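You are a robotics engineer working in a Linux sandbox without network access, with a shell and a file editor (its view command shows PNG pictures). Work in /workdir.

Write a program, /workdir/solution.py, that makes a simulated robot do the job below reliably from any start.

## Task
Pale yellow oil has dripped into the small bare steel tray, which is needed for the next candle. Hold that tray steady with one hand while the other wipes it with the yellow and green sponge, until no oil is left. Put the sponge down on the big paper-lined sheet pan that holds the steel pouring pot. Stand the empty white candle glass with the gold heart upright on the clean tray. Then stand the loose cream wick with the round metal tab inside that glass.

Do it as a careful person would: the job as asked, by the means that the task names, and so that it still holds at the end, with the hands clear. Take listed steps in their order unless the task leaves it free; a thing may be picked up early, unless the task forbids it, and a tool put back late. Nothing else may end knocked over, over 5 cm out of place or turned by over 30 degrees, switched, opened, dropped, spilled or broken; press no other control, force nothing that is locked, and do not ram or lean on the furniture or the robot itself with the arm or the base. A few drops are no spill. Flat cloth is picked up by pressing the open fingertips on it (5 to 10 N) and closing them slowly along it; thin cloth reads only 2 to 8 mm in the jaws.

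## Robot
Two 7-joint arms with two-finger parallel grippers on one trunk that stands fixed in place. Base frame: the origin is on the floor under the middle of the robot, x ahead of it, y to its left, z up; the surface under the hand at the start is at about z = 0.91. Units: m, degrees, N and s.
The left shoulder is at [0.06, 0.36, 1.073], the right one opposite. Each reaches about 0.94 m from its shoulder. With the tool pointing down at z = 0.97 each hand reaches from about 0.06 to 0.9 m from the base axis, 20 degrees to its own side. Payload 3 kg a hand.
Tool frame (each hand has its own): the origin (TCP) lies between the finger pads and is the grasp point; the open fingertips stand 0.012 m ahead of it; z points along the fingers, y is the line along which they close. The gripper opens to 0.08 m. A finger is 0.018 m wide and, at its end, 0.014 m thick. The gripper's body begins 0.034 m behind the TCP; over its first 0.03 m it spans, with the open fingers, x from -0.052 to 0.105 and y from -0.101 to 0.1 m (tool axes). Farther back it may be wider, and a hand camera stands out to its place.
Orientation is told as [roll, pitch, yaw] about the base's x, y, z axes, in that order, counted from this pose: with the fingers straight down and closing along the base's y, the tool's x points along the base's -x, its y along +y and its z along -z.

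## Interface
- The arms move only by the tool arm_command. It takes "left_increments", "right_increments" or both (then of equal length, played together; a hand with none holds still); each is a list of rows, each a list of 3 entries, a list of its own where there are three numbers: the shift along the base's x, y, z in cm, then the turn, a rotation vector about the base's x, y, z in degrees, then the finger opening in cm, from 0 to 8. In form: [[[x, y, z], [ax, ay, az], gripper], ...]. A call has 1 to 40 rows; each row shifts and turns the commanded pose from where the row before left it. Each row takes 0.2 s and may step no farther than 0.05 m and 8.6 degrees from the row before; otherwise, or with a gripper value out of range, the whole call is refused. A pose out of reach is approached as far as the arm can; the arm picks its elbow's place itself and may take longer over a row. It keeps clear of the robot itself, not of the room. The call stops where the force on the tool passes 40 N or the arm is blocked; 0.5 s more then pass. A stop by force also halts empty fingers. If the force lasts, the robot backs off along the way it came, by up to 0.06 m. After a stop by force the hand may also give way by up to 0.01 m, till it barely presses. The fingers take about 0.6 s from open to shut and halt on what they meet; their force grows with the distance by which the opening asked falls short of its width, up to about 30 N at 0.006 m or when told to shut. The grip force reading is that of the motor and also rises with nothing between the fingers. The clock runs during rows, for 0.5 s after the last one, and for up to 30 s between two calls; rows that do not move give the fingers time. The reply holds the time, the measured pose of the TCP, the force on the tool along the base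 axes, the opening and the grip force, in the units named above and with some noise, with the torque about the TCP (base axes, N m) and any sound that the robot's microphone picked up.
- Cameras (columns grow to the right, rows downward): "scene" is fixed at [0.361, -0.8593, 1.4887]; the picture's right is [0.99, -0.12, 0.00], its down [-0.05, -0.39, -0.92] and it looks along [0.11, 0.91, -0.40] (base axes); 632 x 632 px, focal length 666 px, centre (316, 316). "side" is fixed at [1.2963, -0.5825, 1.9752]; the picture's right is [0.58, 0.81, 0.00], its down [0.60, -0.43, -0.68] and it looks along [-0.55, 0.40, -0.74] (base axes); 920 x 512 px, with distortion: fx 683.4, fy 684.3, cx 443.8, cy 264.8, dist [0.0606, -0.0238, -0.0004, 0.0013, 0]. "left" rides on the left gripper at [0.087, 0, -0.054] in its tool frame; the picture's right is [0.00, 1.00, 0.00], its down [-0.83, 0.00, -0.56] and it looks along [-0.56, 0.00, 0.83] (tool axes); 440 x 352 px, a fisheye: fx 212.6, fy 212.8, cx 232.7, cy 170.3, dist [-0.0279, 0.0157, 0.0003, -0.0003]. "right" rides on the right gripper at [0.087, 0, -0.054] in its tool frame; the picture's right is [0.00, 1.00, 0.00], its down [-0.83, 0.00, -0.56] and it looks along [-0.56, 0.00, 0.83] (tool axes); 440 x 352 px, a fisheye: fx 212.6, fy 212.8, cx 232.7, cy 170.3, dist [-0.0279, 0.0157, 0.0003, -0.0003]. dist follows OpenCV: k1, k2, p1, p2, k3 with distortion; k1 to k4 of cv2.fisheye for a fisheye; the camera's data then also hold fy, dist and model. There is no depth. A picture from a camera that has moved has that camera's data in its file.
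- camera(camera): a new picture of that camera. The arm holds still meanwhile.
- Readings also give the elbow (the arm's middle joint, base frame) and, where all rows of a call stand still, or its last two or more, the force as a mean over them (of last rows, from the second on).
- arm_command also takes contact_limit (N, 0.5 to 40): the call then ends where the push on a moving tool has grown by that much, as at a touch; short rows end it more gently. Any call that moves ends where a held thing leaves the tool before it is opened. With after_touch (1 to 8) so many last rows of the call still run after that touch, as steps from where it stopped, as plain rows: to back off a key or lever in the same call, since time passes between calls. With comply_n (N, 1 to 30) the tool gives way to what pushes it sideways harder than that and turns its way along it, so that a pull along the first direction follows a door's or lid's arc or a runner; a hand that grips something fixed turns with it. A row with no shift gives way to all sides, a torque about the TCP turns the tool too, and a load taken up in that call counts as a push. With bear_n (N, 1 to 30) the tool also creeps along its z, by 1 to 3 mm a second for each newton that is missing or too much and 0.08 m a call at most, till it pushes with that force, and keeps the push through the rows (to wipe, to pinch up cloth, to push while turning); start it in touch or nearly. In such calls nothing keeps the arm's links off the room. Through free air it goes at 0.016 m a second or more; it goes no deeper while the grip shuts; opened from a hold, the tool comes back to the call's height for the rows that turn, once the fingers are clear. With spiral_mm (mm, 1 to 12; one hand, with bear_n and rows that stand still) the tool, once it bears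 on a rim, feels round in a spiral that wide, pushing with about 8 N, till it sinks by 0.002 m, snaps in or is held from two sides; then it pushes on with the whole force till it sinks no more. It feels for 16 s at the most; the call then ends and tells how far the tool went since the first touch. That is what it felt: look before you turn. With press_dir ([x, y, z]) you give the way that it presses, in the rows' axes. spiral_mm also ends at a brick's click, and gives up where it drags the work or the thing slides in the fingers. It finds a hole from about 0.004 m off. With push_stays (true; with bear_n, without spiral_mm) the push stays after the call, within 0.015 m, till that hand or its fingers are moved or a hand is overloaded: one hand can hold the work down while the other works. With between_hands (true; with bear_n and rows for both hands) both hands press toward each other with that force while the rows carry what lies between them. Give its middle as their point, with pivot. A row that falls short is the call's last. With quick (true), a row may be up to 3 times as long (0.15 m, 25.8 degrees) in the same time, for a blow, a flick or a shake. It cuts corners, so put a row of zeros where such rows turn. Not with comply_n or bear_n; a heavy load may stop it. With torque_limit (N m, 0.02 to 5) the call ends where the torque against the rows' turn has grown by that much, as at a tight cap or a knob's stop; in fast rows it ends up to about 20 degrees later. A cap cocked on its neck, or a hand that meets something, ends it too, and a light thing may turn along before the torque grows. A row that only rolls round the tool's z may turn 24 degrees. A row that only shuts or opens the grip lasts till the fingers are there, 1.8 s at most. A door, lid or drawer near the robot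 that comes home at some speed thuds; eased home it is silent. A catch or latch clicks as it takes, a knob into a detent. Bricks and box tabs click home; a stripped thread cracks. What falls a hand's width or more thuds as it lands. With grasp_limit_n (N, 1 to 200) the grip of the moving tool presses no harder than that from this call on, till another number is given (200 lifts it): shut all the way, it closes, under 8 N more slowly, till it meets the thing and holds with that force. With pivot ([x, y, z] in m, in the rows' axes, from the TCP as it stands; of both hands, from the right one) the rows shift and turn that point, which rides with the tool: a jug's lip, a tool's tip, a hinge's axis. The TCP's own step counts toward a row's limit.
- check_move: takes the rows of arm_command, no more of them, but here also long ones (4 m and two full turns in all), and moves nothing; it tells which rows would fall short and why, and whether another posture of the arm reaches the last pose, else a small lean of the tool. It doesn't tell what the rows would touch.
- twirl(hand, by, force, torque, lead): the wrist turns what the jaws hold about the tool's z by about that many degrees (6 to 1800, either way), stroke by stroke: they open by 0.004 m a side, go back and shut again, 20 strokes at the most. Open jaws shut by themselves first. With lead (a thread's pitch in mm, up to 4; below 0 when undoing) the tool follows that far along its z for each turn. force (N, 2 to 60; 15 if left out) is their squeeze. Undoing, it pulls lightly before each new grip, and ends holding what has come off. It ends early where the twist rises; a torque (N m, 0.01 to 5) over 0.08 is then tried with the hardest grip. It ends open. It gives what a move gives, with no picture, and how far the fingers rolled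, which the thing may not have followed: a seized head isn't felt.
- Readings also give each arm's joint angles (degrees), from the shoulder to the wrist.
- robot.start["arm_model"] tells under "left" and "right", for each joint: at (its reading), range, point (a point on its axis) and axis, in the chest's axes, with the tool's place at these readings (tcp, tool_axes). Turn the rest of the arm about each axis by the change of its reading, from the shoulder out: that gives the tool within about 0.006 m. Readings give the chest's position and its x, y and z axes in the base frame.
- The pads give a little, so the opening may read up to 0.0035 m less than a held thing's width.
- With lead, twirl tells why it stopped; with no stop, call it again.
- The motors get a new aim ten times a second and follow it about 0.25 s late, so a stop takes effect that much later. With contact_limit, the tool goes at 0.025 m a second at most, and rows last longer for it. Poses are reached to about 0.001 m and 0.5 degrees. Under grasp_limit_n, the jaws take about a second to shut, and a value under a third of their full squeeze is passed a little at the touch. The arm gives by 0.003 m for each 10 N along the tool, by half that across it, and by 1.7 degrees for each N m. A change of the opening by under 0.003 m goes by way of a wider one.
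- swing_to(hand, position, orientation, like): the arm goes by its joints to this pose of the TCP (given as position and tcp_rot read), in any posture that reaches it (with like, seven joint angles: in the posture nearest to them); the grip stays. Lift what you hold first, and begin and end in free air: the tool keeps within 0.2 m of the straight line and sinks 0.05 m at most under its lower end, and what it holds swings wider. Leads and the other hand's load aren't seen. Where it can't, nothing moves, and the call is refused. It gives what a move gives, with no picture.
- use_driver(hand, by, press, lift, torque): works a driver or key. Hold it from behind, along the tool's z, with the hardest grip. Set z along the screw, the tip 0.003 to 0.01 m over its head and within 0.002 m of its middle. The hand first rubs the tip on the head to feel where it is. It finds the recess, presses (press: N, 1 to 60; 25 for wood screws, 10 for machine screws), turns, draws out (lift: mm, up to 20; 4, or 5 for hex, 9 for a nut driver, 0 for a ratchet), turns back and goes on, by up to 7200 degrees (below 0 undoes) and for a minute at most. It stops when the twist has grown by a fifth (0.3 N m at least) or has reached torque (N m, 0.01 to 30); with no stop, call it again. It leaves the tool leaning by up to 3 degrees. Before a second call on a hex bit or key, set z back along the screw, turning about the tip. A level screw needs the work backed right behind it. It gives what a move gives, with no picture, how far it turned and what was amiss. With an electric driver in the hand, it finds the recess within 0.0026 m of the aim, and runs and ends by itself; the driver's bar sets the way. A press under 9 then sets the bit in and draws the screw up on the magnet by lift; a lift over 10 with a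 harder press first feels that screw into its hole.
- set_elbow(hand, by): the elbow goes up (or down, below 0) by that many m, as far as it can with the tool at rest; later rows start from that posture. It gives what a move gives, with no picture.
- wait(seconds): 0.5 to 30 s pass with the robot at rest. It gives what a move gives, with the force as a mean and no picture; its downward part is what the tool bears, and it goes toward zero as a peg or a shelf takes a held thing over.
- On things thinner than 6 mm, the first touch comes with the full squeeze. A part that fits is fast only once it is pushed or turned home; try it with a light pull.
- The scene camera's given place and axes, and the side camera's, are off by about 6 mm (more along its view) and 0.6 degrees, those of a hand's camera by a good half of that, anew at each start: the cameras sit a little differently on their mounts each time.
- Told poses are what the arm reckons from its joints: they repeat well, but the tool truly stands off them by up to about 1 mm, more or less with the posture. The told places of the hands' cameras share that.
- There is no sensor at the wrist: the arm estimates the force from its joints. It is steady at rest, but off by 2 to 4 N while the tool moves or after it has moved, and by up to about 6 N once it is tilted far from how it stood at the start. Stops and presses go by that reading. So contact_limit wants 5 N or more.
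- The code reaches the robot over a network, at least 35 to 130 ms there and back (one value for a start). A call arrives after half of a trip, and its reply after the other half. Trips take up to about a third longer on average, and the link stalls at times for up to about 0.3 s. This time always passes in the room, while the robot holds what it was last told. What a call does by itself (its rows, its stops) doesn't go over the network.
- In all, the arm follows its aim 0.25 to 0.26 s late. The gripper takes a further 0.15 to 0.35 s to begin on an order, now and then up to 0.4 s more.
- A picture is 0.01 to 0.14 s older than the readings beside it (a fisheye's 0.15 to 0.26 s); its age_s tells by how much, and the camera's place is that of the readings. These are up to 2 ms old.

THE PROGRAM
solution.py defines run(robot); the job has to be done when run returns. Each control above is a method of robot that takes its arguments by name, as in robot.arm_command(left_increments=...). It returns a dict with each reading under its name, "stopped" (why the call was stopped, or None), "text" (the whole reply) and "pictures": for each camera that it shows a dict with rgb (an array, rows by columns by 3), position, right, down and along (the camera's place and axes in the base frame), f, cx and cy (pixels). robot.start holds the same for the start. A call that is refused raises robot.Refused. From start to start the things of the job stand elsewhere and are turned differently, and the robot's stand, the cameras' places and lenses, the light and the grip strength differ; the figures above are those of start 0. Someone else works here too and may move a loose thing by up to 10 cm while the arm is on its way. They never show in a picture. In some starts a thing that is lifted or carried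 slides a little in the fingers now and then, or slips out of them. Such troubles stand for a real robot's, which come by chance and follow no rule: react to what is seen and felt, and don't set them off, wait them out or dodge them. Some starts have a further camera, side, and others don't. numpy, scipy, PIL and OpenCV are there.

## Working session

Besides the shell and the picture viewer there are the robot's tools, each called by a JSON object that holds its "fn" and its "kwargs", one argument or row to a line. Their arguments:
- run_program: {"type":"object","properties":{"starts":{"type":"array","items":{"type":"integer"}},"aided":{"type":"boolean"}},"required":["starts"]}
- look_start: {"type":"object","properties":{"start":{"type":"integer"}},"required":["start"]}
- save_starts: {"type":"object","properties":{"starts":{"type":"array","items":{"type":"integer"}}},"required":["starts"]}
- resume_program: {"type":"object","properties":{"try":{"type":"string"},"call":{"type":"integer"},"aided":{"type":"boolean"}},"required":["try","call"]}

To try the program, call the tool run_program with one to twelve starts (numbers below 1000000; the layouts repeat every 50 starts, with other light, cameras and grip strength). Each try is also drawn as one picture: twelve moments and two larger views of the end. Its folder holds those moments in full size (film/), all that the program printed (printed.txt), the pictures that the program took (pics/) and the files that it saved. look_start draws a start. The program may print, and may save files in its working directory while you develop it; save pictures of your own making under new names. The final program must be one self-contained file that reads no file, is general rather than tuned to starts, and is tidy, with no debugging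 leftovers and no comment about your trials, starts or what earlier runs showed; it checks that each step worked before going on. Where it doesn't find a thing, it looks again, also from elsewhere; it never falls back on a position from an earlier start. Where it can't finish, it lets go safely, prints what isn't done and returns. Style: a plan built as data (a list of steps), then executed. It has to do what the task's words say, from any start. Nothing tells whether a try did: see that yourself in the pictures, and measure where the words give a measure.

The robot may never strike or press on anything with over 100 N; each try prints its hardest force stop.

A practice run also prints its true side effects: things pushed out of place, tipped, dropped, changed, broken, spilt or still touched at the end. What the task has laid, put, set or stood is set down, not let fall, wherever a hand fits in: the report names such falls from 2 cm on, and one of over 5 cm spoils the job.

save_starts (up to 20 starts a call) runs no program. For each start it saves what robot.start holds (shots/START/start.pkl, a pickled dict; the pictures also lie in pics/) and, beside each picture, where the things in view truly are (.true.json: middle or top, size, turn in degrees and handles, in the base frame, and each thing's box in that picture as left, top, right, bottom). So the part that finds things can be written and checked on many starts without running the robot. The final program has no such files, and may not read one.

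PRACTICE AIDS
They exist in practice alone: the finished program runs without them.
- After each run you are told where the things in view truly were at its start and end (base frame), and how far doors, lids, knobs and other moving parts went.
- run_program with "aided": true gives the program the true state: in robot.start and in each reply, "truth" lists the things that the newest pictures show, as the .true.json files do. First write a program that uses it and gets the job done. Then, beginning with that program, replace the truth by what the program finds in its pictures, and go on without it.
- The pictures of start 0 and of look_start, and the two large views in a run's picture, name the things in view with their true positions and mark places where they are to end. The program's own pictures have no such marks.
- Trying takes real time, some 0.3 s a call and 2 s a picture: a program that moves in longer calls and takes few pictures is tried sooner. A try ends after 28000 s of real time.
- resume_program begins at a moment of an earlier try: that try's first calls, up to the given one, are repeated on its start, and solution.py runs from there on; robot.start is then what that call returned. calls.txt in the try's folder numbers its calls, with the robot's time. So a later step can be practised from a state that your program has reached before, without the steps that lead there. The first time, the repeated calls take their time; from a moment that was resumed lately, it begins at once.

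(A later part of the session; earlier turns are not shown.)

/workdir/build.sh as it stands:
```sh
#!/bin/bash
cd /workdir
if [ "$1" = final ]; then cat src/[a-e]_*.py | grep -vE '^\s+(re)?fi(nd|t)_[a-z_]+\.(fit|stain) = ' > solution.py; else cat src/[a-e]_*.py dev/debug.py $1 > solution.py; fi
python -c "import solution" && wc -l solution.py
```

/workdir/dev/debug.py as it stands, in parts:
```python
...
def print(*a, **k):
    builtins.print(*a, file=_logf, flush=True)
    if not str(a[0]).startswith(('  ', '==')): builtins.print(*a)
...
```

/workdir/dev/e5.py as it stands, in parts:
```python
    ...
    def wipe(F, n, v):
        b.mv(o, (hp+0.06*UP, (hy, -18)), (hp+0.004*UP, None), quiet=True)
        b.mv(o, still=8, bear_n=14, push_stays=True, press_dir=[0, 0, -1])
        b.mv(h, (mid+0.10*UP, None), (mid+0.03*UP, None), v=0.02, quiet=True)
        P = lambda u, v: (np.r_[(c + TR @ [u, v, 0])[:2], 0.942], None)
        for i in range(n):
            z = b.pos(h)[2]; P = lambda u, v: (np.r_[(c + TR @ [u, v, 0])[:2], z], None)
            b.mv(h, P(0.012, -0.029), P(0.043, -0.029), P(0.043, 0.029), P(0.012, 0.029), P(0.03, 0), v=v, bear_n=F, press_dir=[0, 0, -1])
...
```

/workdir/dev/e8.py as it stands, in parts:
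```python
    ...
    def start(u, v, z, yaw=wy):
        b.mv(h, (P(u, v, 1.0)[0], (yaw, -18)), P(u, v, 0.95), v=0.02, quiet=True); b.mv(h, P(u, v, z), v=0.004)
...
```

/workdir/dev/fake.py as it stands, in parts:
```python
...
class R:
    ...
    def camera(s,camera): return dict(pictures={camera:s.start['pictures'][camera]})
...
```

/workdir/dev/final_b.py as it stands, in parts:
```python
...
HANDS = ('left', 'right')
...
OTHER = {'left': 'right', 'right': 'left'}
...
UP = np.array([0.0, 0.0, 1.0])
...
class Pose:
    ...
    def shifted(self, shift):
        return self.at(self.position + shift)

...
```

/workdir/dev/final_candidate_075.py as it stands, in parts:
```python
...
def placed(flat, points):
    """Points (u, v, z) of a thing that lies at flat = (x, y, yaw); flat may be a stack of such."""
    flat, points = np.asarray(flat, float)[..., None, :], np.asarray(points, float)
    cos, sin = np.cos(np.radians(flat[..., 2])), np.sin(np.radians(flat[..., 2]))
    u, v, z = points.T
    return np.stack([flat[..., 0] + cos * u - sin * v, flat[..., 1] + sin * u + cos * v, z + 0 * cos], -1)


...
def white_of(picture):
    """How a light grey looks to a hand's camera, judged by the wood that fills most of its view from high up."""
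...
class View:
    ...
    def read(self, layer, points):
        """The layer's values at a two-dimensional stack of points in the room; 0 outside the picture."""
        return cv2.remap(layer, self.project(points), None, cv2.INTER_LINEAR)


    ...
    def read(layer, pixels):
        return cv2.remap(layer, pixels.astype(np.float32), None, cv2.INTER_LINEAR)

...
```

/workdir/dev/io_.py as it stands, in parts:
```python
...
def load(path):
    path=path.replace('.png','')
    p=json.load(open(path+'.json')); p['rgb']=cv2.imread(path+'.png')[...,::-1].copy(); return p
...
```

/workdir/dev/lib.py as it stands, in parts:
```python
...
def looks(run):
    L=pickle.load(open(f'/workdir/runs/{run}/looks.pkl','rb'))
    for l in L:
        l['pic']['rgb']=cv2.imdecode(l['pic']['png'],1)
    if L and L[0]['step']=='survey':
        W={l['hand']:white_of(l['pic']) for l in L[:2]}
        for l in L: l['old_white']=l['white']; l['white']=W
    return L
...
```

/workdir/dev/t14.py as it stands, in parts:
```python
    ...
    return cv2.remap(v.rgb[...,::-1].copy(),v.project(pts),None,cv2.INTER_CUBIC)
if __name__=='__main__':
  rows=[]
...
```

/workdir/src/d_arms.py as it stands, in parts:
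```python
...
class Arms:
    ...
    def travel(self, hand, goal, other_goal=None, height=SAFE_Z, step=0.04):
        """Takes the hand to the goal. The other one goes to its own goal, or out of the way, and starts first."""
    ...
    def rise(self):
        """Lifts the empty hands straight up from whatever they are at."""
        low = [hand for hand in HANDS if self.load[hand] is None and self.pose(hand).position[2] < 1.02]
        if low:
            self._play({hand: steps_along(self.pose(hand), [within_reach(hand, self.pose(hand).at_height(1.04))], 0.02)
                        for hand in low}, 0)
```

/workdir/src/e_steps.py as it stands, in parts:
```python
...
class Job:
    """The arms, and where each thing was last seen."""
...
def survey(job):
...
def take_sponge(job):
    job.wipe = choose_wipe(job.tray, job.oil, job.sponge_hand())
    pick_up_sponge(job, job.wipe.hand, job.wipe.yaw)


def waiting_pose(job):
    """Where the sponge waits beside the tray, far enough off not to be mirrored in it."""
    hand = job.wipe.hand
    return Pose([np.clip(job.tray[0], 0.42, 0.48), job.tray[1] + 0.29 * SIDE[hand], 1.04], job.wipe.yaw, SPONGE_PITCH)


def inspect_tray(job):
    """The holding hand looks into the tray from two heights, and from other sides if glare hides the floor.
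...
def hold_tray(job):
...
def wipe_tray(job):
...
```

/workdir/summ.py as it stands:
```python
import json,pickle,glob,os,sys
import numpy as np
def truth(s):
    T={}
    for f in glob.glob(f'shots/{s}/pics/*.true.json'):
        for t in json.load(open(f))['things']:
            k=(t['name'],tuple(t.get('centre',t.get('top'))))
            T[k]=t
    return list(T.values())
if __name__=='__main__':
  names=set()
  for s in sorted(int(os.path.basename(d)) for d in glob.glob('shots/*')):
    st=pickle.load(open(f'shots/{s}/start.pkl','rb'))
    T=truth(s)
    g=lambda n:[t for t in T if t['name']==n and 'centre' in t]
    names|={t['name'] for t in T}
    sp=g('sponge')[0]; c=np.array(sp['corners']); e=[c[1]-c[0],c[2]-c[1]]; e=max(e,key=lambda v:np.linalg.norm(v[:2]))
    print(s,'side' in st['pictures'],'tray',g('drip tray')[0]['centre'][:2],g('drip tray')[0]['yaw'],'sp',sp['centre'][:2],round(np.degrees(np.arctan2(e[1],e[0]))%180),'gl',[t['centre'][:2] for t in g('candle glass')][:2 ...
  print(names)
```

```bash
cd /workdir; ls runs/075_start36 runs/075_start36/pics runs/075_start36/film; grep -n camera runs/075_start36/calls.txt | head -16; cat runs/075_start36/pics/*left.json | head -c 700
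```

```text
runs/075_start36:
calls.txt
film
film.png
pics
printed.txt
solution.py

runs/075_start36/film:
00_0s.png
01_13s.png
02_31s.png
03_43s.png
04_59s.png
05_71s.png
06_90s.png
07_102s.png
08_121s.png
09_136s.png
10_161s.png
11_173s.png

runs/075_start36/pics:
000_left.json
000_left.png
000_right.json
000_right.png
000_scene.json
000_scene.png
000_side.json
000_side.png
002_left.json
002_left.png
003_right.json
003_right.png
006_right.json
006_right.png
013_left.json
013_left.png
015_left.json
015_left.png
033_left.json
033_left.png
035_left.json
035_left.png
037_right.json
037_right.png
046_right.json
046_right.png
049_right.json
049_right.png
054_right.json
054_right.png
056_right.json
056_right.png
061_left.json
061_left.png
067_right.json
067_right.png
070_left.json
070_left.png
072_right.json
072_right.png
082_left.json
082_left.png
085_left.json
085_left.png
094_left.json
094_left.png
096_right.json
096_right.png
100_left.json
100_left.png
137_left.json
137_left.png
139_left.json
139_left.png
2:2 3.2 s camera
3:3 3.4 s camera
5:5 7.8 s camera
11:11 16.2 s camera
13:13 17.7 s camera
26:26 43.0 s camera
28:28 44.5 s camera
30:30 47.9 s camera
37:37 57.8 s camera
39:39 59.5 s camera
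43:43 65.2 s camera
45:45 66.9 s camera
49:49 74.3 s camera
54:54 82.3 s camera
56:56 83.5 s camera
58:58 86.3 s camera
{"position": [0.3958, 0.1805, 1.3487], "right": [-0.0027, 1.0, 0.0002], "down": [0.8271, 0.0022, 0.5621], "along": [0.5621, 0.0016, -0.8271], "f": 212.6, "cx": 232.7, "cy": 170.3, "fy": 212.8, "dist": [-0.0279, 0.0157, 0.0003, -0.0003], "model": "fisheye", "age_s": 0.214}{"position": [0.3452, 0.1608, 1.2131], "right": [0.2581, 0.9662, 0.0015], "down": [0.7963, -0.2136, 0.566], "along": [0.5471, -0.1448, -0.8244], "f": 212.6, "cx": 232.7, "cy": 170.3, "fy": 212.8, "dist": [-0.0279, 0.0157, 0.0003, -0.0003], "model": "fisheye", "age_s": 0.214}{"position": [0.4681, 0.2543, 1.0411], "right": [1.0, 0.0078, -0.0001], "down": [0.0048, -0.6096, 0.7927], "along": [0.0062, -0.7927, -0.6096], "f": 212.
```

```bash
cd /workdir; cat > dev/oilcheck.py <<'E'
import sys,glob,json,cv2,numpy as np,os
sys.path.insert(0,'/workdir')
import importlib.util
spec=importlib.util.spec_from_file_location('S','/workdir/dev/final_candidate_075.py'); S=importlib.util.module_from_spec(spec); spec.loader.exec_module(S)
def rect(path,tray):
    p=json.load(open(path[:-4]+'.json')); im=cv2.imread(path)
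    u,v=np.meshgrid(np.linspace(-.105,.105,300),np.linspace(-.075,.075,214))
    P=S.placed(tray,np.c_[u.ravel(),v.ravel(),np.full(u.size,0.913)])
    c=(P-np.array(p['position']))@np.array([p['right'],p['down'],p['along']]).T
    r=np.hypot(c[:,0],c[:,1]); th=np.arctan2(r,c[:,2]); k=p['dist']
    td=th*(1+k[0]*th**2+k[1]*th**4+k[2]*th**6+k[3]*th**8)
    x=p['f']*td*c[:,0]/r+p['cx']; y=p['fy']*td*c[:,1]/r+p['cy']
    return cv2.remap(im,np.float32(x.reshape(u.shape)),np.float32(y.reshape(u.shape)),cv2.INTER_CUBIC)
def sheet(runs,out):
    rows=[]
    for run,tray in runs:
        fs=[f for f in sorted(glob.glob(f'/workdir/runs/{run}/pics/*.png')) if not os.path.basename(f).startswith('000')]
        t=[rect(f,tray) for f in fs[3:7]]
        for a,f,w in zip(t,fs[3:7],('before','before','after','after')): cv2.putText(a,f'{run[9:]} {w} {os.path.basename(f)[:-4]}',(3,12),0,.42,(0,0,255),1)
        rows.append(np.hstack(t))
    cv2.imwrite(out,np.vstack(rows))
if __name__=='__main__':
    T={36:(.47,.08,-90),37:(.401,.182,97),38:(.42,.13,-90),39:(.47,.08,-90),40:(.474,.167,-72),41:(.478,.142,74),42:(.52,.08,-90),43:(.42,.13,-90),44:(.47,.13,-90),45:(.47,.13,-90)}
    R=[(f'075_start{k}',v) for k,v in T.items()]
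    sheet(R[:5],'/tmp/oil_a.png'); sheet(R[5:],'/tmp/oil_b.png')
E
python dev/oilcheck.py
```

```text
(no output)
```

View /tmp/oil_a.png

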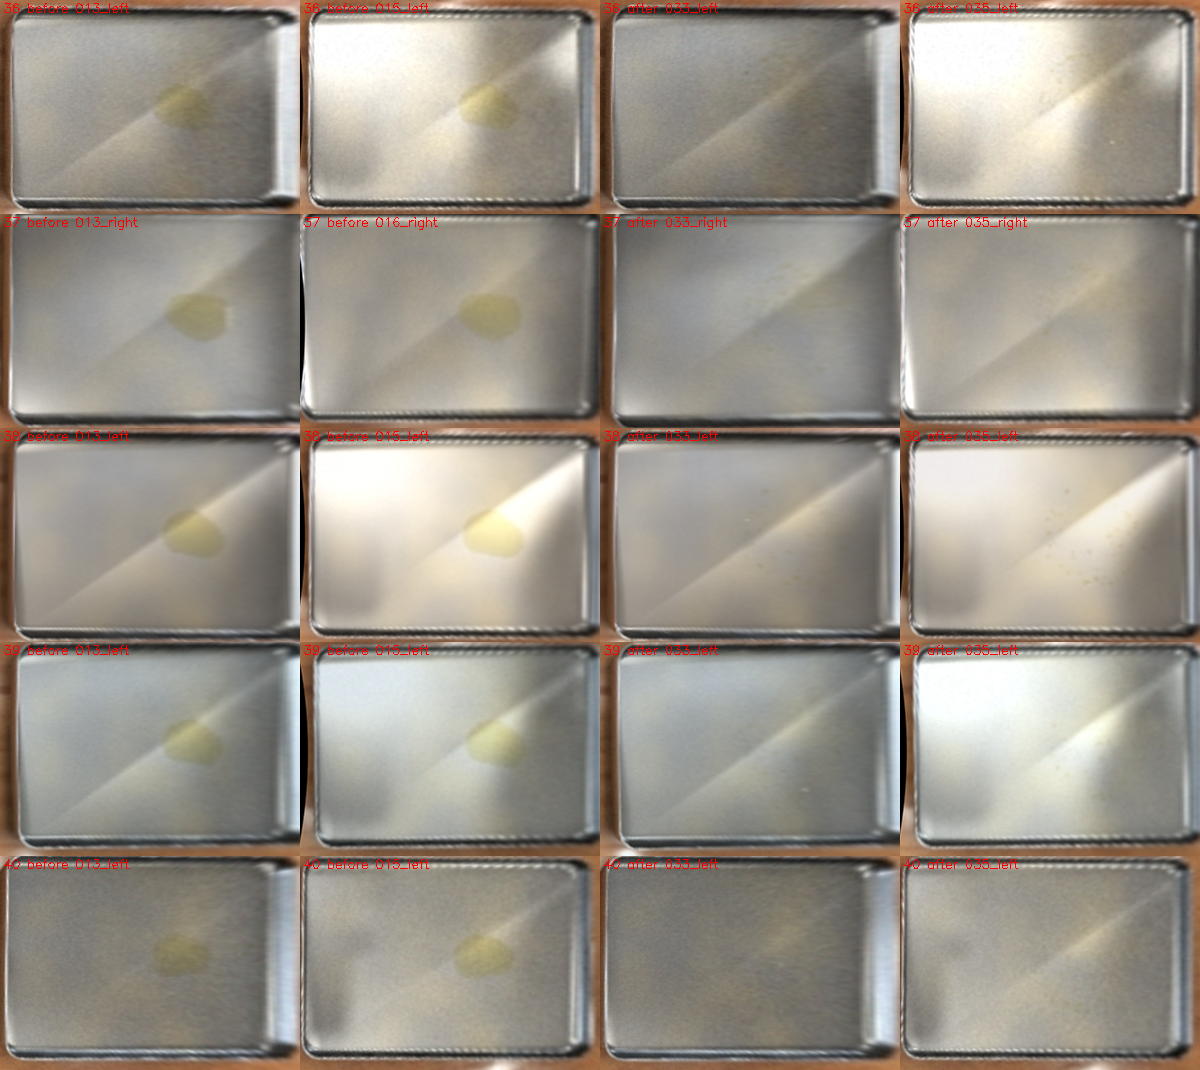

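View /tmp/oil_b.png

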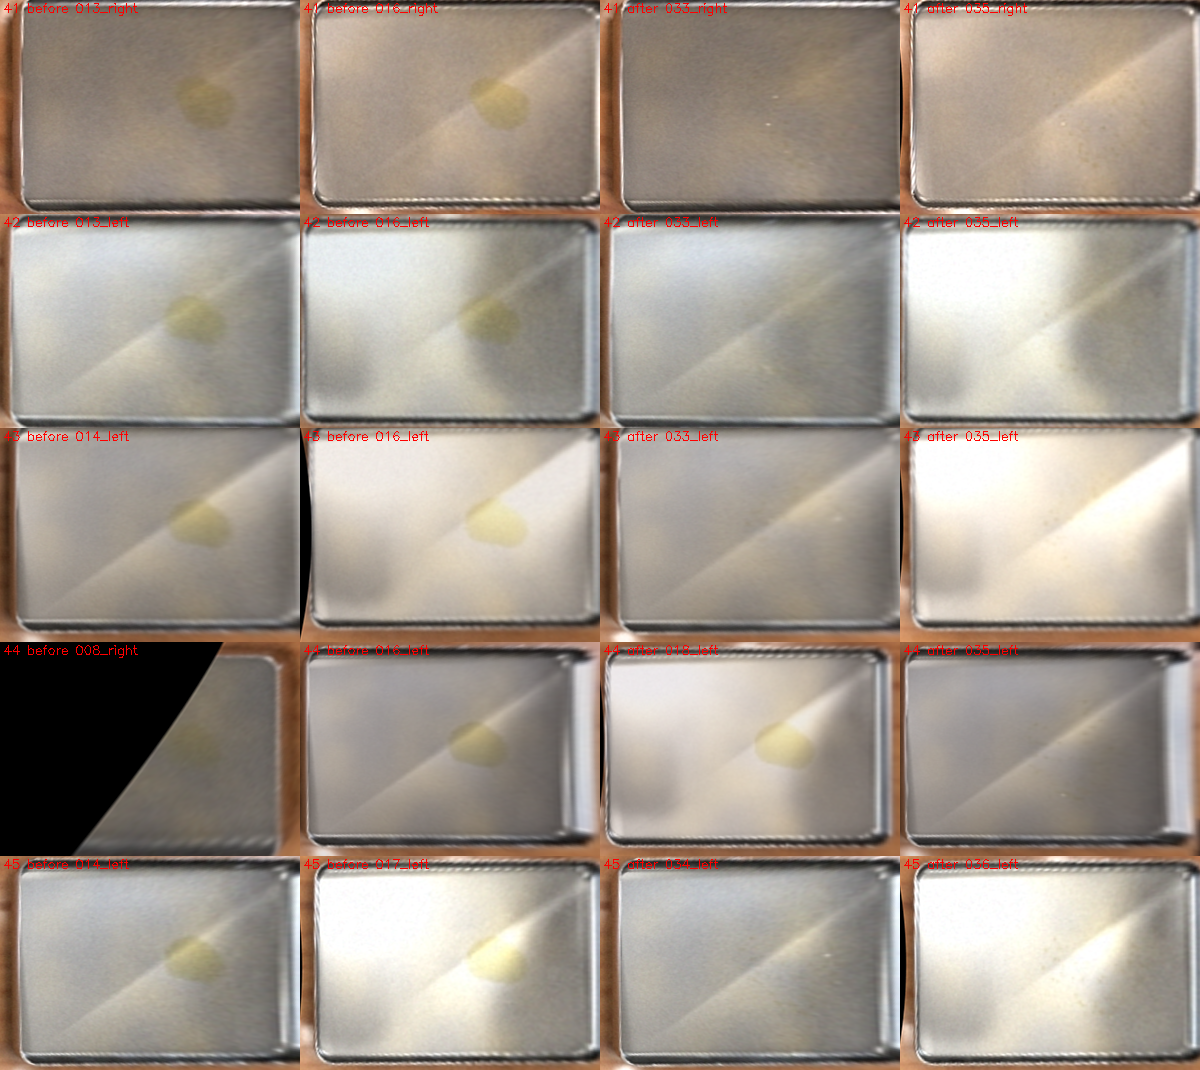

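```bash
cd /workdir; grep -n camera runs/075_start44/calls.txt | head -9; ls runs/075_start44/pics | grep png | sed -n 5,13p | tr '\n' ' '; echo; for k in 36 37 38 39 40 41 42 43 44 45; do echo -n "$k: "; cat runs/075_start$k/printed.txt | tr '\n' '|'; echo " cams $(grep -c camera runs/075_start$k/calls.txt)"; done; python - <<'E'
import cv2,glob,numpy as np
t=[]
for k in range(36,46):
    f=sorted(glob.glob(f'/workdir/runs/075_start{k}/film/*.png'))[-1]
    im=cv2.imread(f); h,w=im.shape[:2]
    im=cv2.resize(im[int(.2*h):int(.95*h),int(.2*w):],(400,375),interpolation=cv2.INTER_AREA)
    cv2.putText(im,str(k),(4,20),0,.7,(0,0,255),2); t.append(im)
t+= [np.zeros_like(t[0])]*2
cv2.imwrite('/tmp/ends.png',np.vstack([np.hstack(t[i:i+4]) for i in (0,4,8)]))
E
```

```text
2:2 2.9 s camera
3:3 3.1 s camera
5:5 7.4 s camera
7:7 10.6 s camera
13:13 19.8 s camera
15:15 21.3 s camera
28:28 46.6 s camera
30:30 48.1 s camera
32:32 51.5 s camera
002_left.png 003_right.png 006_left.png 008_right.png 016_left.png 018_left.png 035_left.png 037_left.png 040_right.png 
36: Done.| cams 23
37: Done.| cams 24
38: Done.| cams 24
39: Done.| cams 23
40: Done.| cams 23
41: Done.| cams 23
42: Done.| cams 23
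43: Done.| cams 24
44: Done.| cams 26
45: Done.| cams 24
```

View /tmp/ends.png

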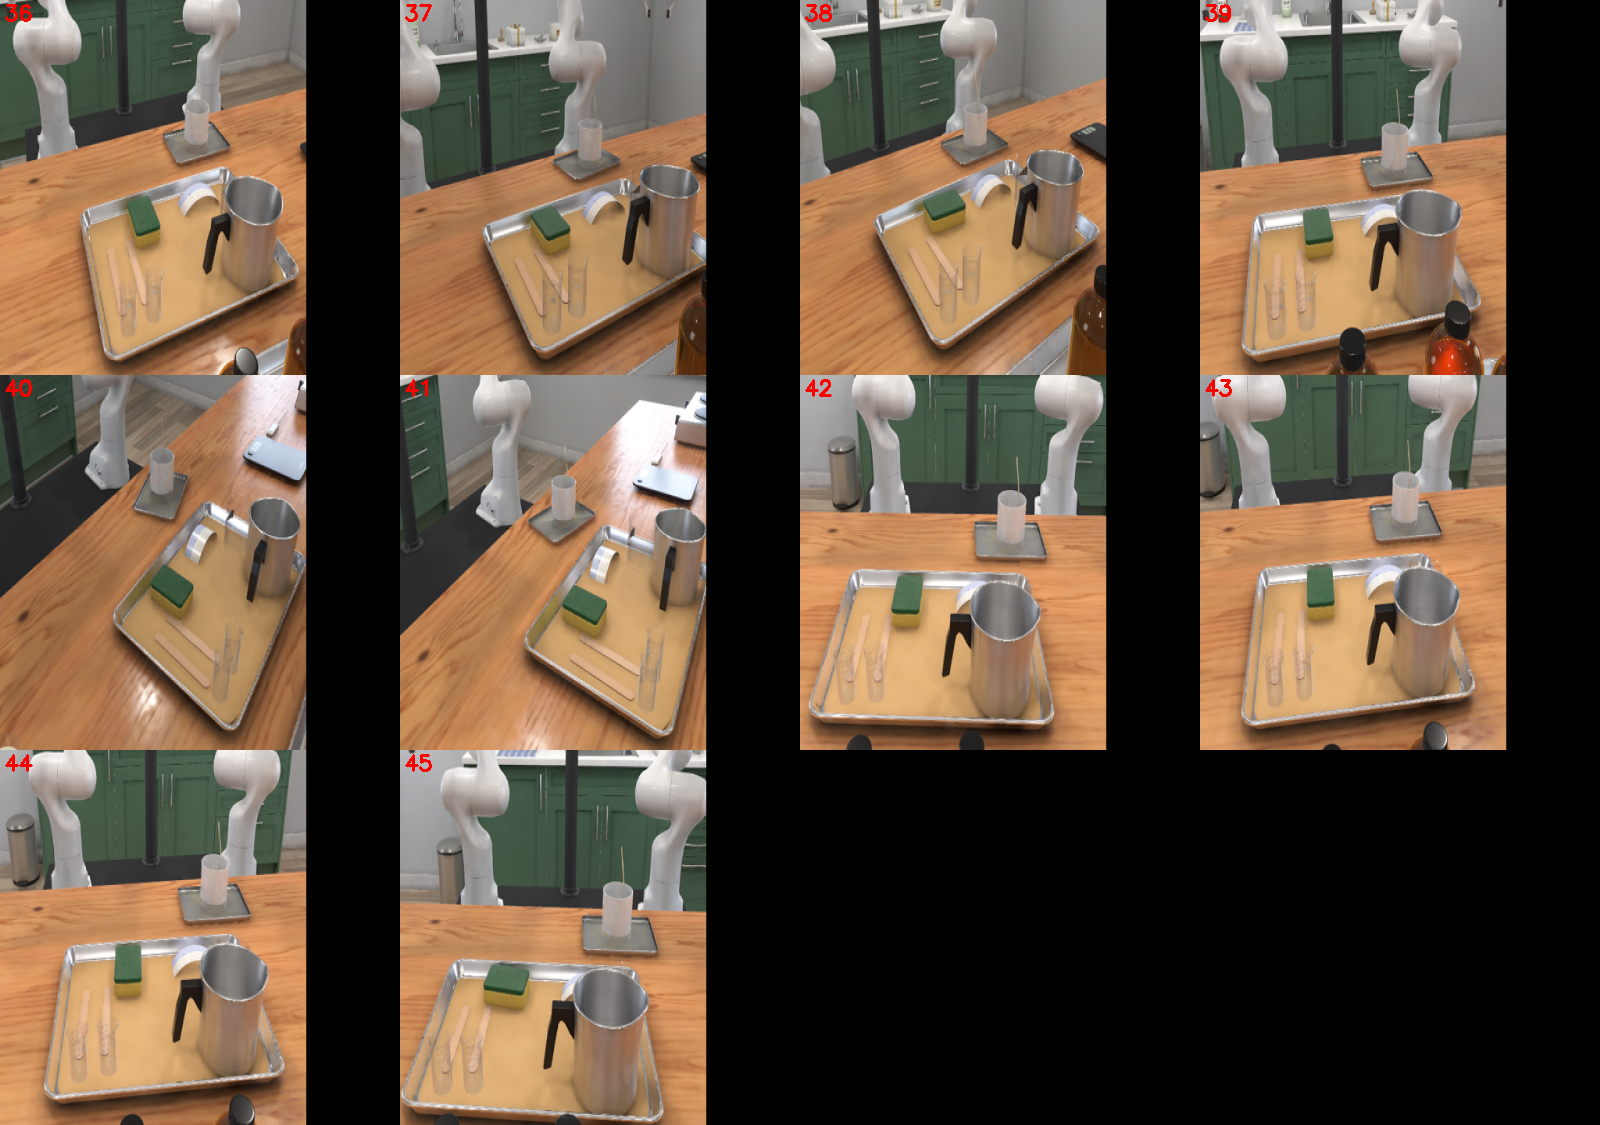

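```bash
cd /workdir; cat > /tmp/extra.py <<'E'

def _more(robot):
    robot.start['pictures'] = {h: robot.camera(camera=h)['pictures'][h] for h in HANDS}
    job = Job(robot)
    survey(job); take_sponge(job)
    go0 = job.arms.go
    for k, (force, passes) in enumerate(((6, 1), (6, 2), (12, 2))):
        def go(hand, *p, **o):
            if o.get('bear_n') == 6: o['bear_n'] = force
            return go0(hand, *p, **o)
        job.arms.go = go
        hold_tray(job)
        for _ in range(passes):
            try: wipe_tray(job)
            except Trouble as t: print('trouble', t); job.arms.rise()
        inspect_tray(job)
        job.arms.travel(OTHER[job.wipe.hand], job.wipe.hold.shifted(0.09 * UP), waiting_pose(job), height=1.01)
        p = robot.camera(camera=OTHER[job.wipe.hand])['pictures'][OTHER[job.wipe.hand]]
        cv2.imwrite(f'after{k}.png', p['rgb'][..., ::-1])
        import json; json.dump({a: (np.asarray(b).tolist()) for a, b in p.items() if a != 'rgb'}, open(f'after{k}.json', 'w'))
_run0 = _more
E
./build.sh /tmp/extra.py; head -3 runs/075_start38/calls.txt
```

```text
1583 solution.py
1 2.4 s arm_command
2 2.5 s camera
3 2.6 s camera
```

```bash
cd /workdir; python - <<'E'
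import cv2,importlib.util
spec=importlib.util.spec_from_file_location('S','/workdir/dev/final_candidate_075.py'); S=importlib.util.module_from_spec(spec); spec.loader.exec_module(S)
w={h:S.white_of({'rgb':cv2.imread(f'runs/075_start38/pics/000_{h}.png')[...,::-1]}).tolist() for h in S.HANDS}
s=open('/tmp/extra.py').read().replace("    survey(job);","    job.arms.white = {h: np.array(x) for h, x in %r.items()}\n    survey(job);"%w)
open('/tmp/extra.py','w').write(s)
E
./build.sh /tmp/extra.py
```

```text
1584 solution.py
```

{"fn": "resume_program", "kwargs": {
  "try": "075_start38",
  "call": 1
}}

```text
start 38: the program ran to its end; ended at 152 s after 96 calls; force stops 1, the hardest at 40 N; side effects: sponge is still touched; picture: runs/076_start38/film.png
truly, at the start (base frame, m): sponge middle [0.349, -0.045, 0.926]; drip tray middle [0.42, 0.13, 0.915], turned -90.0 degrees; front sheet pan top [0.735, -0.074, 0.912], turned -91.0 degrees; candle glass middle [0.716, -0.009, 0.956], turned -91.0 degrees; drip tray top [0.423, 0.13, 0.912], turned -90.0 degrees; tabbed wick middle [0.749, -0.077, 0.918], turned -91.0 degrees; stirring stick middle [0.74, -0.244, 0.914], turned -3.0 degrees; stirring stick middle [0.738, -0.193, 0.914], turned -2.0 degrees; sheet pan middle [0.735, -0.074, 0.923], turned -91.0 degrees; beaker middle [0.834, -0.186, 0.947], turned 95.0 degrees; beaker middle [0.838, -0.243, 0.947], turned 95.0 degrees; parchment liner middle [0.743, -0.074, 0.914], its own corners [[0.59, 0.137, 0.913], [0.585, -0.281, 0.913], [0.889, -0.263, 0.932], [0.893, 0.111, 0.93]], 100% lying open; curled label strip middle [0.632, 0.031, 0.927], turned -91.0 degrees; candle glass middle [0.718, 0.093, 0.956], turned -91.0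 degrees
truly, at the end (base frame, m): sponge middle [0.421, -0.157, 1.031]; drip tray middle [0.42, 0.13, 0.915], turned -90.0 degrees; front sheet pan top [0.735, -0.074, 0.912], turned -91.0 degrees; candle glass middle [0.716, -0.009, 0.956], turned -91.0 degrees; drip tray top [0.423, 0.13, 0.912], turned -90.0 degrees; tabbed wick middle [0.749, -0.077, 0.918], turned -91.0 degrees; curled label strip middle [0.632, 0.031, 0.927], turned -91.0 degrees; kitchen scale tare button middle [0.594, 0.465, 0.929], slid to -0.0 (shut 0.0, open 0.002); candle glass middle [0.718, 0.093, 0.956], turned -91.0 degrees; stirring stick middle [0.738, -0.193, 0.914], turned -2.0 degrees; sheet pan middle [0.735, -0.074, 0.923], turned -91.0 degrees; stirring stick middle [0.74, -0.244, 0.914], turned -3.0 degrees; parchment liner middle [0.743, -0.074, 0.914], its own corners [[0.59, 0.137, 0.913], [0.585, -0.281, 0.913], [0.889, -0.263, 0.932], [0.893, 0.111, 0.93]], 100% lying open; kitchen scale middle [0.68, 0.52, 0.919], turned -90.0 degrees; beaker middle [0.834, -0.186, 0.947], turned 95.0 degrees; pouring pot middle [0.819, 0.03, 0.972], turned 89.0 degrees
truly, parts that move: kitchen scale tare button slides from 0 (shut) to 2 (open) mm: -0 at the start, -0 to -0 on the way, -0 at the end; label drawer slides from 0 (shut) to 300 (open) mm: 0 at the start, 0 to 0 on the way, 0 at the end; tool drawer slides from 0 (shut) to 300 (open) mm: 0 at the start, 0 to 0 on the way, 0 at the end; thermometer key slides from 0 (shut) to 2 (open) mm: -0 at the start, -0 to -0 on the way, -0 at the end
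trouble a move was stopped: stopped in row 8 (right hand): the force on the tool passed its limit at 40 N (the readings are from after the stop); the commanded pose is now the measured one
END t 152.3
```

```bash
cd /workdir; cp dev/final_candidate_075.py solution.py; md5sum solution.py; ls runs/076_start38; python - <<'E'
import sys; sys.path.insert(0,'/workdir/dev')
from oilcheck import *
t=[cv2.resize(rect(f'/workdir/runs/076_start38/after{k}.png',(.42,.13,-90))[:,100:],None,fx=2.4,fy=2.4,interpolation=cv2.INTER_CUBIC) for k in range(3)]
for a,w in zip(t,('1 pass 6N','+2 passes 6N','+2 passes 12N')): cv2.putText(a,w,(5,20),0,.6,(0,0,255),2)
cv2.imwrite('/tmp/more.png',np.hstack(t))
E
grep -n "bear_n\|trouble" runs/076_start38/log.txt | cut -c1-130
```

```text
5eda9085b576546e940518fa73eb0653  solution.py
after0.json
after0.png
after1.json
after1.png
after2.json
after2.png
calls.txt
film
film.png
log.txt
looks.pkl
pics
printed.txt
solution.py
38:     32.9 l n0 [0.421, 0.2059, 0.929] [-90.0, -18.0, 0.0] e0.4 F [-4.5, 2.6, 12.3] w 0.0404 1.0 q [51, -16, -33, 160, 17, 28, -
41:     38.9 r n0 [0.4203, 0.0989, 0.9408] [90.0, -18.0, -0.0] e1.6 F [-1.2, 2.0, 4.9] w 0.0426 6.2 q [38, 11, 12, 129, 20, 26, -5
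42:     40.5 r n5 [0.4114, 0.094, 0.9398] [90.0, -18.0, -0.0] e1.1 F [0.0, 4.5, 3.6] w 0.0426 6.0 q [38, 10, 13, 131, 21, 25, -57]
43:     44.1 r n15 [0.444, 0.0904, 0.9385] [90.0, -18.0, 0.0] e1.6 F [-3.1, -0.5, 4.6] w 0.0426 6.5 q [36, 13, 12, 126, 19, 28, -5
44:     46.7 r n10 [0.4451, 0.1081, 0.9373] [90.0, -18.0, 0.0] e1.4 F [-4.4, 1.5, 6.5] w 0.0428 6.0 q [36, 15, 13, 124, 18, 28, -5
45:     48.9 r n8 [0.4206, 0.099, 0.9384] [90.0, -18.0, -0.0] e1.1 F [-2.9, -1.1, 6.8] w 0.0426 6.5 q [36, 12, 14, 129, 18, 26, -5
65:     64.4 l n0 [0.4205, 0.205, 0.9288] [-90.0, -18.0, 0.0] e0.2 F [-6.9, 4.1, 14.1] w 0.0398 0.1 q [50, -16, -32, 160, 18, 28, 
68:     70.5 r n0 [0.4204, 0.0989, 0.9403] [90.0, -18.0, 0.0] e2.0 F [-1.2, 1.4, 4.6] w 0.0426 6.0 q [35, 11, 15, 129, 19, 26, -55
69:     72.1 r n5 [0.411, 0.0933, 0.9398] [90.0, -18.0, 0.0] e0.7 F [-2.1, 2.5, 4.7] w 0.0426 6.2 q [35, 10, 16, 131, 19, 25, -56]
70:     75.8 r n15 [0.4439, 0.0885, 0.938] [90.0, -18.0, 0.0] e2.1 F [-4.1, 1.4, 5.5] w 0.0428 6.8 q [33, 13, 15, 127, 18, 28, -58
71:     78.4 r n10 [0.445, 0.1088, 0.9385] [90.0, -18.0, -0.0] e0.9 F [-4.3, 1.8, 4.4] w 0.0426 6.4 q [33, 15, 15, 124, 16, 28, -5
72:     80.6 r n8 [0.4207, 0.0975, 0.9385] [90.0, -18.0, -0.0] e1.0 F [-2.2, -1.5, 6.3] w 0.0426 6.6 q [33, 12, 17, 129, 17, 26, -
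76:     86.4 r n0 [0.4201, 0.0988, 0.9413] [90.0, -18.0, -0.0] e1.1 F [-0.9, 0.7, 4.8] w 0.0426 6.1 q [33, 11, 18, 129, 17, 26, -5
77:     88.0 r n5 [0.4115, 0.0932, 0.94] [90.0, -18.0, 0.0] e1.4 F [-0.8, 2.3, 4.9] w 0.0426 6.0 q [32, 10, 19, 131, 19, 25, -55] 
78:     91.5 r n15 [0.4434, 0.0883, 0.9392] [90.0, -18.0, 0.0] e1.7 F [-2.6, 0.5, 5.9] w 0.0426 6.3 q [30, 13, 17, 127, 16, 28, -5
79:     94.2 r n10 [0.4457, 0.1081, 0.9386] [90.0, -18.0, -0.0] e1.2 F [-3.5, 1.1, 5.3] w 0.0426 6.4 q [31, 15, 18, 124, 14, 28, -
80:     96.3 r n8 [0.4208, 0.0979, 0.9388] [90.0, -18.0, 0.0] e0.7 F [-3.5, -0.4, 6.8] w 0.0426 6.6 q [30, 12, 20, 129, 17, 26, -5
101:    111.6 l n0 [0.4208, 0.2051, 0.9288] [-90.0, -18.0, 0.0] e0.4 F [-6.2, 3.4, 13.5] w 0.0404 0.9 q [48, -15, -30, 160, 19, 28
104:    117.8 r n0 [0.421, 0.0992, 0.9364] [90.0, -18.0, -0.0] e4.5 F [-2.1, 0.6, 10.6] w 0.0429 7.3 q [31, 12, 19, 129, 16, 25, -
105:    119.4 r n5 [0.4117, 0.0939, 0.9351] [90.0, -18.0, -0.0] e1.9 F [0.7, 4.5, 8.2] w 0.0428 6.6 q [31, 11, 20, 131, 17, 24, -5
106:    123.0 r n15 [0.4419, 0.0887, 0.931] [90.0, -18.0, 0.0] e4.8 F [-6.5, 0.4, 11.4] w 0.043 7.0 q [28, 14, 19, 127, 16, 26, -5
107:    125.6 r n10 [0.4449, 0.1079, 0.9304] [90.0, -18.0, 0.0] e4.6 F [-5.5, 2.3, 12.2] w 0.0429 7.3 q [30, 16, 19, 124, 14, 26, 
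108:    127.8 r n8 [0.4213, 0.098, 0.9296] [90.0, -18.0, 0.0] e5.5 F [-5.3, -2.4, 12.0] w 0.043 7.2 q [29, 13, 21, 129, 15, 25, -5
112:    133.8 r n0 [0.4213, 0.0986, 0.9351] [90.0, -18.0, -0.0] e5.7 F [-0.7, -0.4, 7.8] w 0.0429 6.7 q [29, 13, 21, 129, 15, 25, 
113:    135.4 r n5 [0.4112, 0.0947, 0.9321] [90.0, -18.0, -0.0] e3.6 F [-0.5, 4.4, 9.7] w 0.0428 6.8 q [28, 12, 22, 131, 17, 24, -
114:    139.1 r n15 [0.4424, 0.0882, 0.9293] [90.0, -18.0, 0.0] e6.1 F [-4.4, -0.3, 11.2] w 0.043 6.8 q [26, 14, 21, 127, 15, 26, 
115:    141.8 r n10 [0.4451, 0.1078, 0.9291] [90.0, -18.0, 0.0] e5.9 F [-5.4, 0.8, 11.1] w 0.043 6.5 q [28, 17, 21, 124, 13, 26, -
116:    144.2 r n8 [0.4166, 0.0944, 0.9303] [90.0, -18.0, 0.0] e7.3 F [-1.4, -0.7, 7.4] w 0.0428 6.2 q [27, 12, 23, 130, 15, 24, -
117:trouble a move was stopped: stopped in row 8 (right hand): the force on the tool passed its limit at 40 N (the readings are fr
```

View /tmp/more.png

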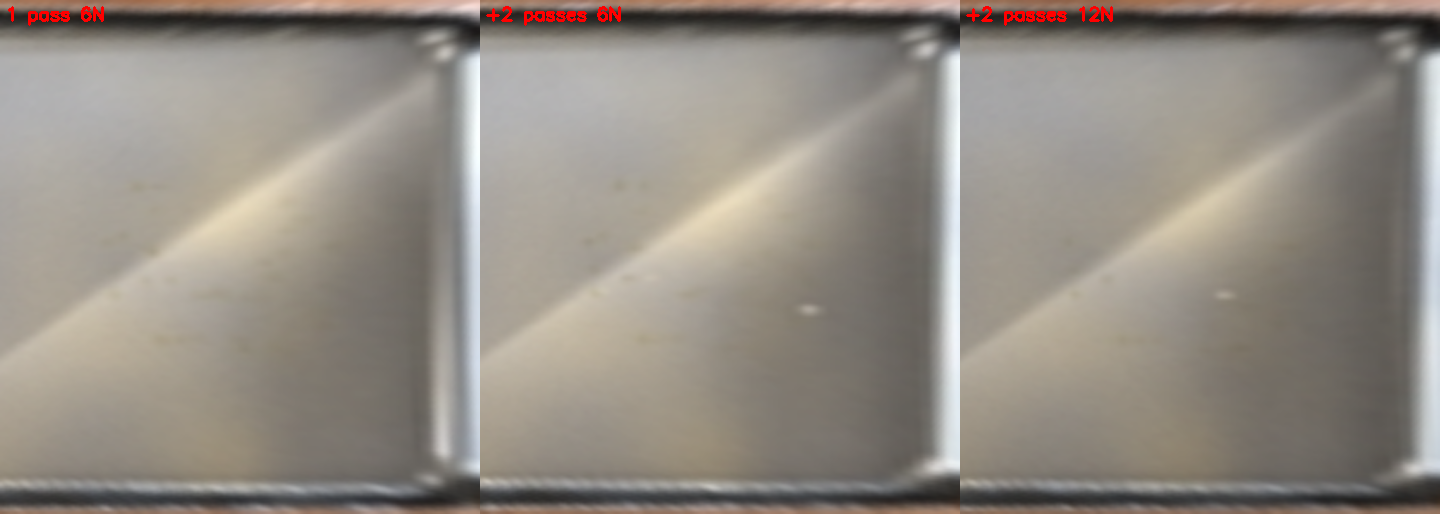

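```bash
cd /workdir; python - <<'E'
import sys; sys.path.insert(0,'/workdir/dev')
from oilcheck import *
fs=[f for f in sorted(glob.glob('/workdir/runs/076_start38/pics/*left.png')) if 1.05<json.load(open(f[:-4]+'.json'))['position'][2]<1.2]
t=[]
for f in fs:
    z=json.load(open(f[:-4]+'.json'))['position'][2]; print(os.path.basename(f),z)
    if z>1.12:
        a=cv2.resize(rect(f,(.42,.13,-90))[:,100:],None,fx=2.2,fy=2.2,interpolation=cv2.INTER_CUBIC); cv2.putText(a,os.path.basename(f),(5,20),0,.6,(0,0,255),2); t.append(a)
t+=[np.zeros_like(t[0])]*(-len(t)%3)
cv2.imwrite('/tmp/more2.png',np.vstack([np.hstack(t[i:i+3]) for i in range(0,len(t),3)]))
E
grep -n "camera" runs/076_start38/calls.txt | tr '\n' ';'
```

```text
025_left.png 1.1213
045_left.png 1.1214
052_left.png 1.1206
082_left.png 1.1208
089_left.png 1.1212
118_left.png 1.1199
2:2 2.5 s camera;3:3 2.6 s camera;5:5 4.3 s camera;6:6 4.4 s camera;8:8 8.9 s camera;10:10 10.4 s camera;12:12 13.0 s camera;14:14 17.3 s camera;20:20 25.7 s camera;22:22 27.2 s camera;35:35 52.6 s camera;37:37 54.2 s camera;39:39 55.9 s camera;41:41 57.0 s camera;43:43 58.7 s camera;64:64 100.0 s camera;66:66 101.5 s camera;68:68 103.2 s camera;70:70 104.3 s camera;72:72 105.9 s camera;93:93 149.1 s camera;95:95 150.7 s camera;97:97 152.4 s camera;
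```

View /tmp/more2.png

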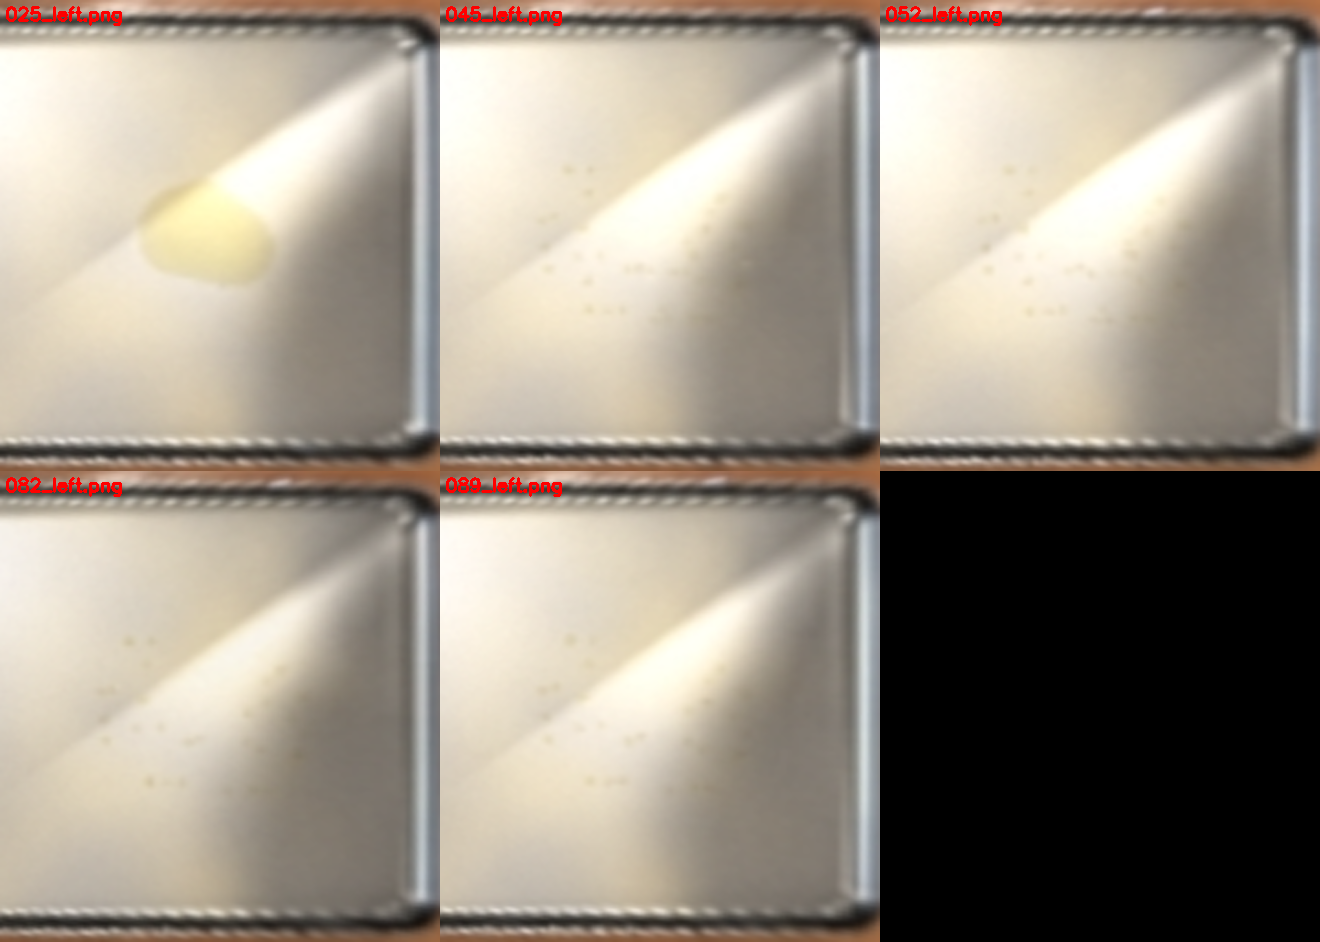

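```bash
cd /workdir; python - <<'E'
import sys; sys.path.insert(0,'/workdir/dev')
from oilcheck import *
t=[]
for n,w in (('045','1 pass'),('089','3 passes'),('118','5 passes, last two 12 N')):
    a=cv2.resize(rect(f'/workdir/runs/076_start38/pics/{n}_left.png',(.42,.13,-90))[:,100:],None,fx=2.2,fy=2.2,interpolation=cv2.INTER_CUBIC); cv2.putText(a,w,(5,20),0,.6,(0,0,255),2); t.append(a)
cv2.imwrite('/tmp/more3.png',np.hstack(t))
E
cmp solution.py runs/075_start45/solution.py && echo "solution.py is the counted build"
```

```text
solution.py is the counted build
```

View /tmp/more3.png

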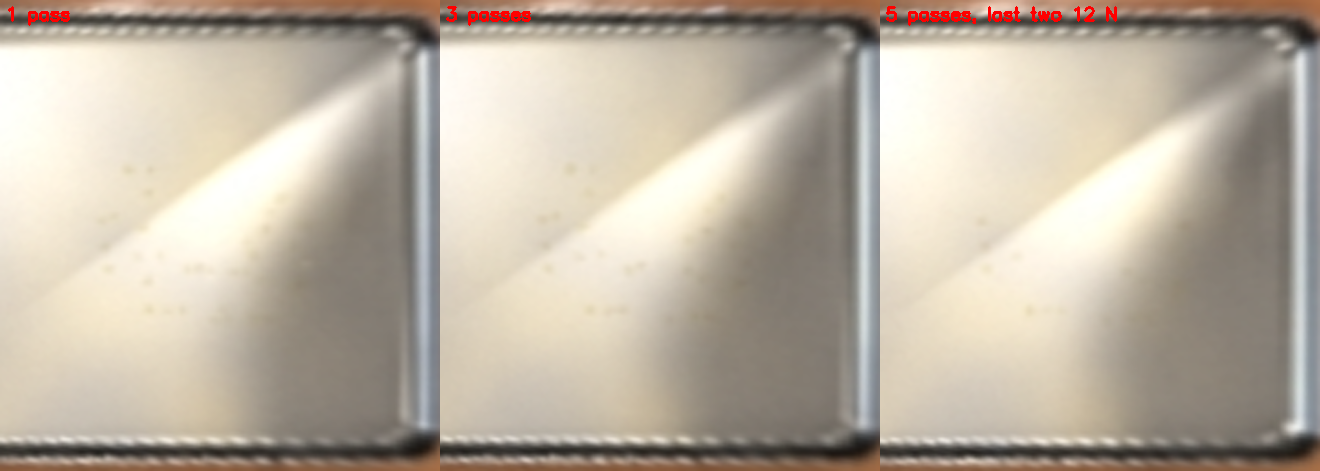

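```bash
cd /workdir; grep -n "find_oil" runs/076_start38/log.txt | cut -c1-120; cd dev; python - <<'E'
from lib import *
L=looks('076_start38')
for i,l in enumerate(L): print(i,l['hand'],l['readings']['time_s'],l['readings'][l['hand']+'_position'])
import glob,json
f=sorted(glob.glob('/workdir/shots/*/pics/*left.true.json'))[0]
d=json.load(open(f)); d=d if isinstance(d,list) else d.get('things',d)
print([t.get('name') for t in d])
E
ls /workdir/runs | cut -c1-3 | uniq | head -20 | tr '\n' ' '; ls /workdir/dev
```

```text
9:  > find_oil [2, 0, 1] 0 pts  0.0 fit  
13:  > find_oil [4] 0 pts  0.0 fit  
17:  > find_oil [5] 0 pts  0.0 fit  
21:  > find_oil [6] 297 pts [-0.031, 0.003] 1.0 fit  
34:  > find_oil [8, 9] 289 pts [-0.031, 0.003] 1.0 fit  
53:  > find_oil [10, 11] 0 pts  1.0 fit  
61:  > find_oil [12, 13] 0 pts  1.0 fit  
88:  > find_oil [14, 15] 0 pts  1.0 fit  
97:  > find_oil [16, 17] 0 pts  1.0 fit  
125:  > find_oil [18, 19] 0 pts  1.0 fit  
0 left 2.4 [0.3793, 0.1873, 1.1599]
1 right 2.4 [0.6611, -0.1168, 1.1302]
2 left 4.2 [0.3793, 0.1891, 1.1597]
3 right 4.2 [0.6637, -0.1176, 1.1304]
4 left 8.8 [0.4, 0.1287, 1.15]
5 left 10.3 [0.4202, 0.2003, 1.1502]
6 left 12.9 [0.4203, -0.1004, 1.1496]
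7 right 17.2 [0.3499, -0.0473, 1.0366]
8 left 25.6 [0.4182, 0.204, 1.0173]
9 left 27.1 [0.4191, 0.154, 1.0978]
10 left 52.5 [0.4199, 0.2056, 1.0118]
11 left 54.1 [0.4202, 0.1557, 1.0977]
12 left 56.9 [0.4205, 0.2062, 1.017]
13 left 58.4 [0.421, 0.1557, 1.0966]
14 left 99.9 [0.4191, 0.2053, 1.0133]
15 left 101.4 [0.4202, 0.1544, 1.097]
16 left 104.3 [0.4208, 0.2045, 1.017]
17 left 105.8 [0.4202, 0.1548, 1.0968]
18 left 149.0 [0.4207, 0.2048, 1.0171]
19 left 150.6 [0.4204, 0.1552, 1.0963]
['sponge', 'drip tray', 'front sheet pan', 'candle glass', 'drip tray', 'tabbed wick', 'kitchen scale tare button', 'candle glass', 'curled label strip', 'kitchen scale', 'stirring stick', 'stirring stick', 'sheet pan', 'parchment liner']
003 004 005 006 007 008 009 010 011 012 013 014 015 016 017 018 019 020 021 022 base.py
brief.py
col.py
debug.py
e1.py
e2.py
e3.py
e4.py
e5.py
e6.py
e7.py
e8.py
fake.py
final_a.py
final_b.py
final_candidate_075.py
io_.py
kin.py
lib.py
mkresume.py
mont.py
oilcheck.py
pics.py
sub.py
t1.py
t10.py
t11.py
t12.py
t13.py
t14.py
t15.py
t2.py
t3.py
t30.py
t31.py
t32.py
t33.py
t34.py
t35.py
t36.py
t37.py
t4.py
t5.py
t6.py
t7.py
t8.py
t9.py
w10.py
w11.py
w12.py
w13.py
w14.py
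w15.py
w2.py
w3.py
w4.py
w5.py
w6.py
w7.py
w8.py
w9.py
wplan.py
x_aside.py
x_fault.py
x_glass.py
x_ho.py
x_ho2.py
x_lean.py
x_pad.py
x_set.py
x_slide.py
x_tol.py
```

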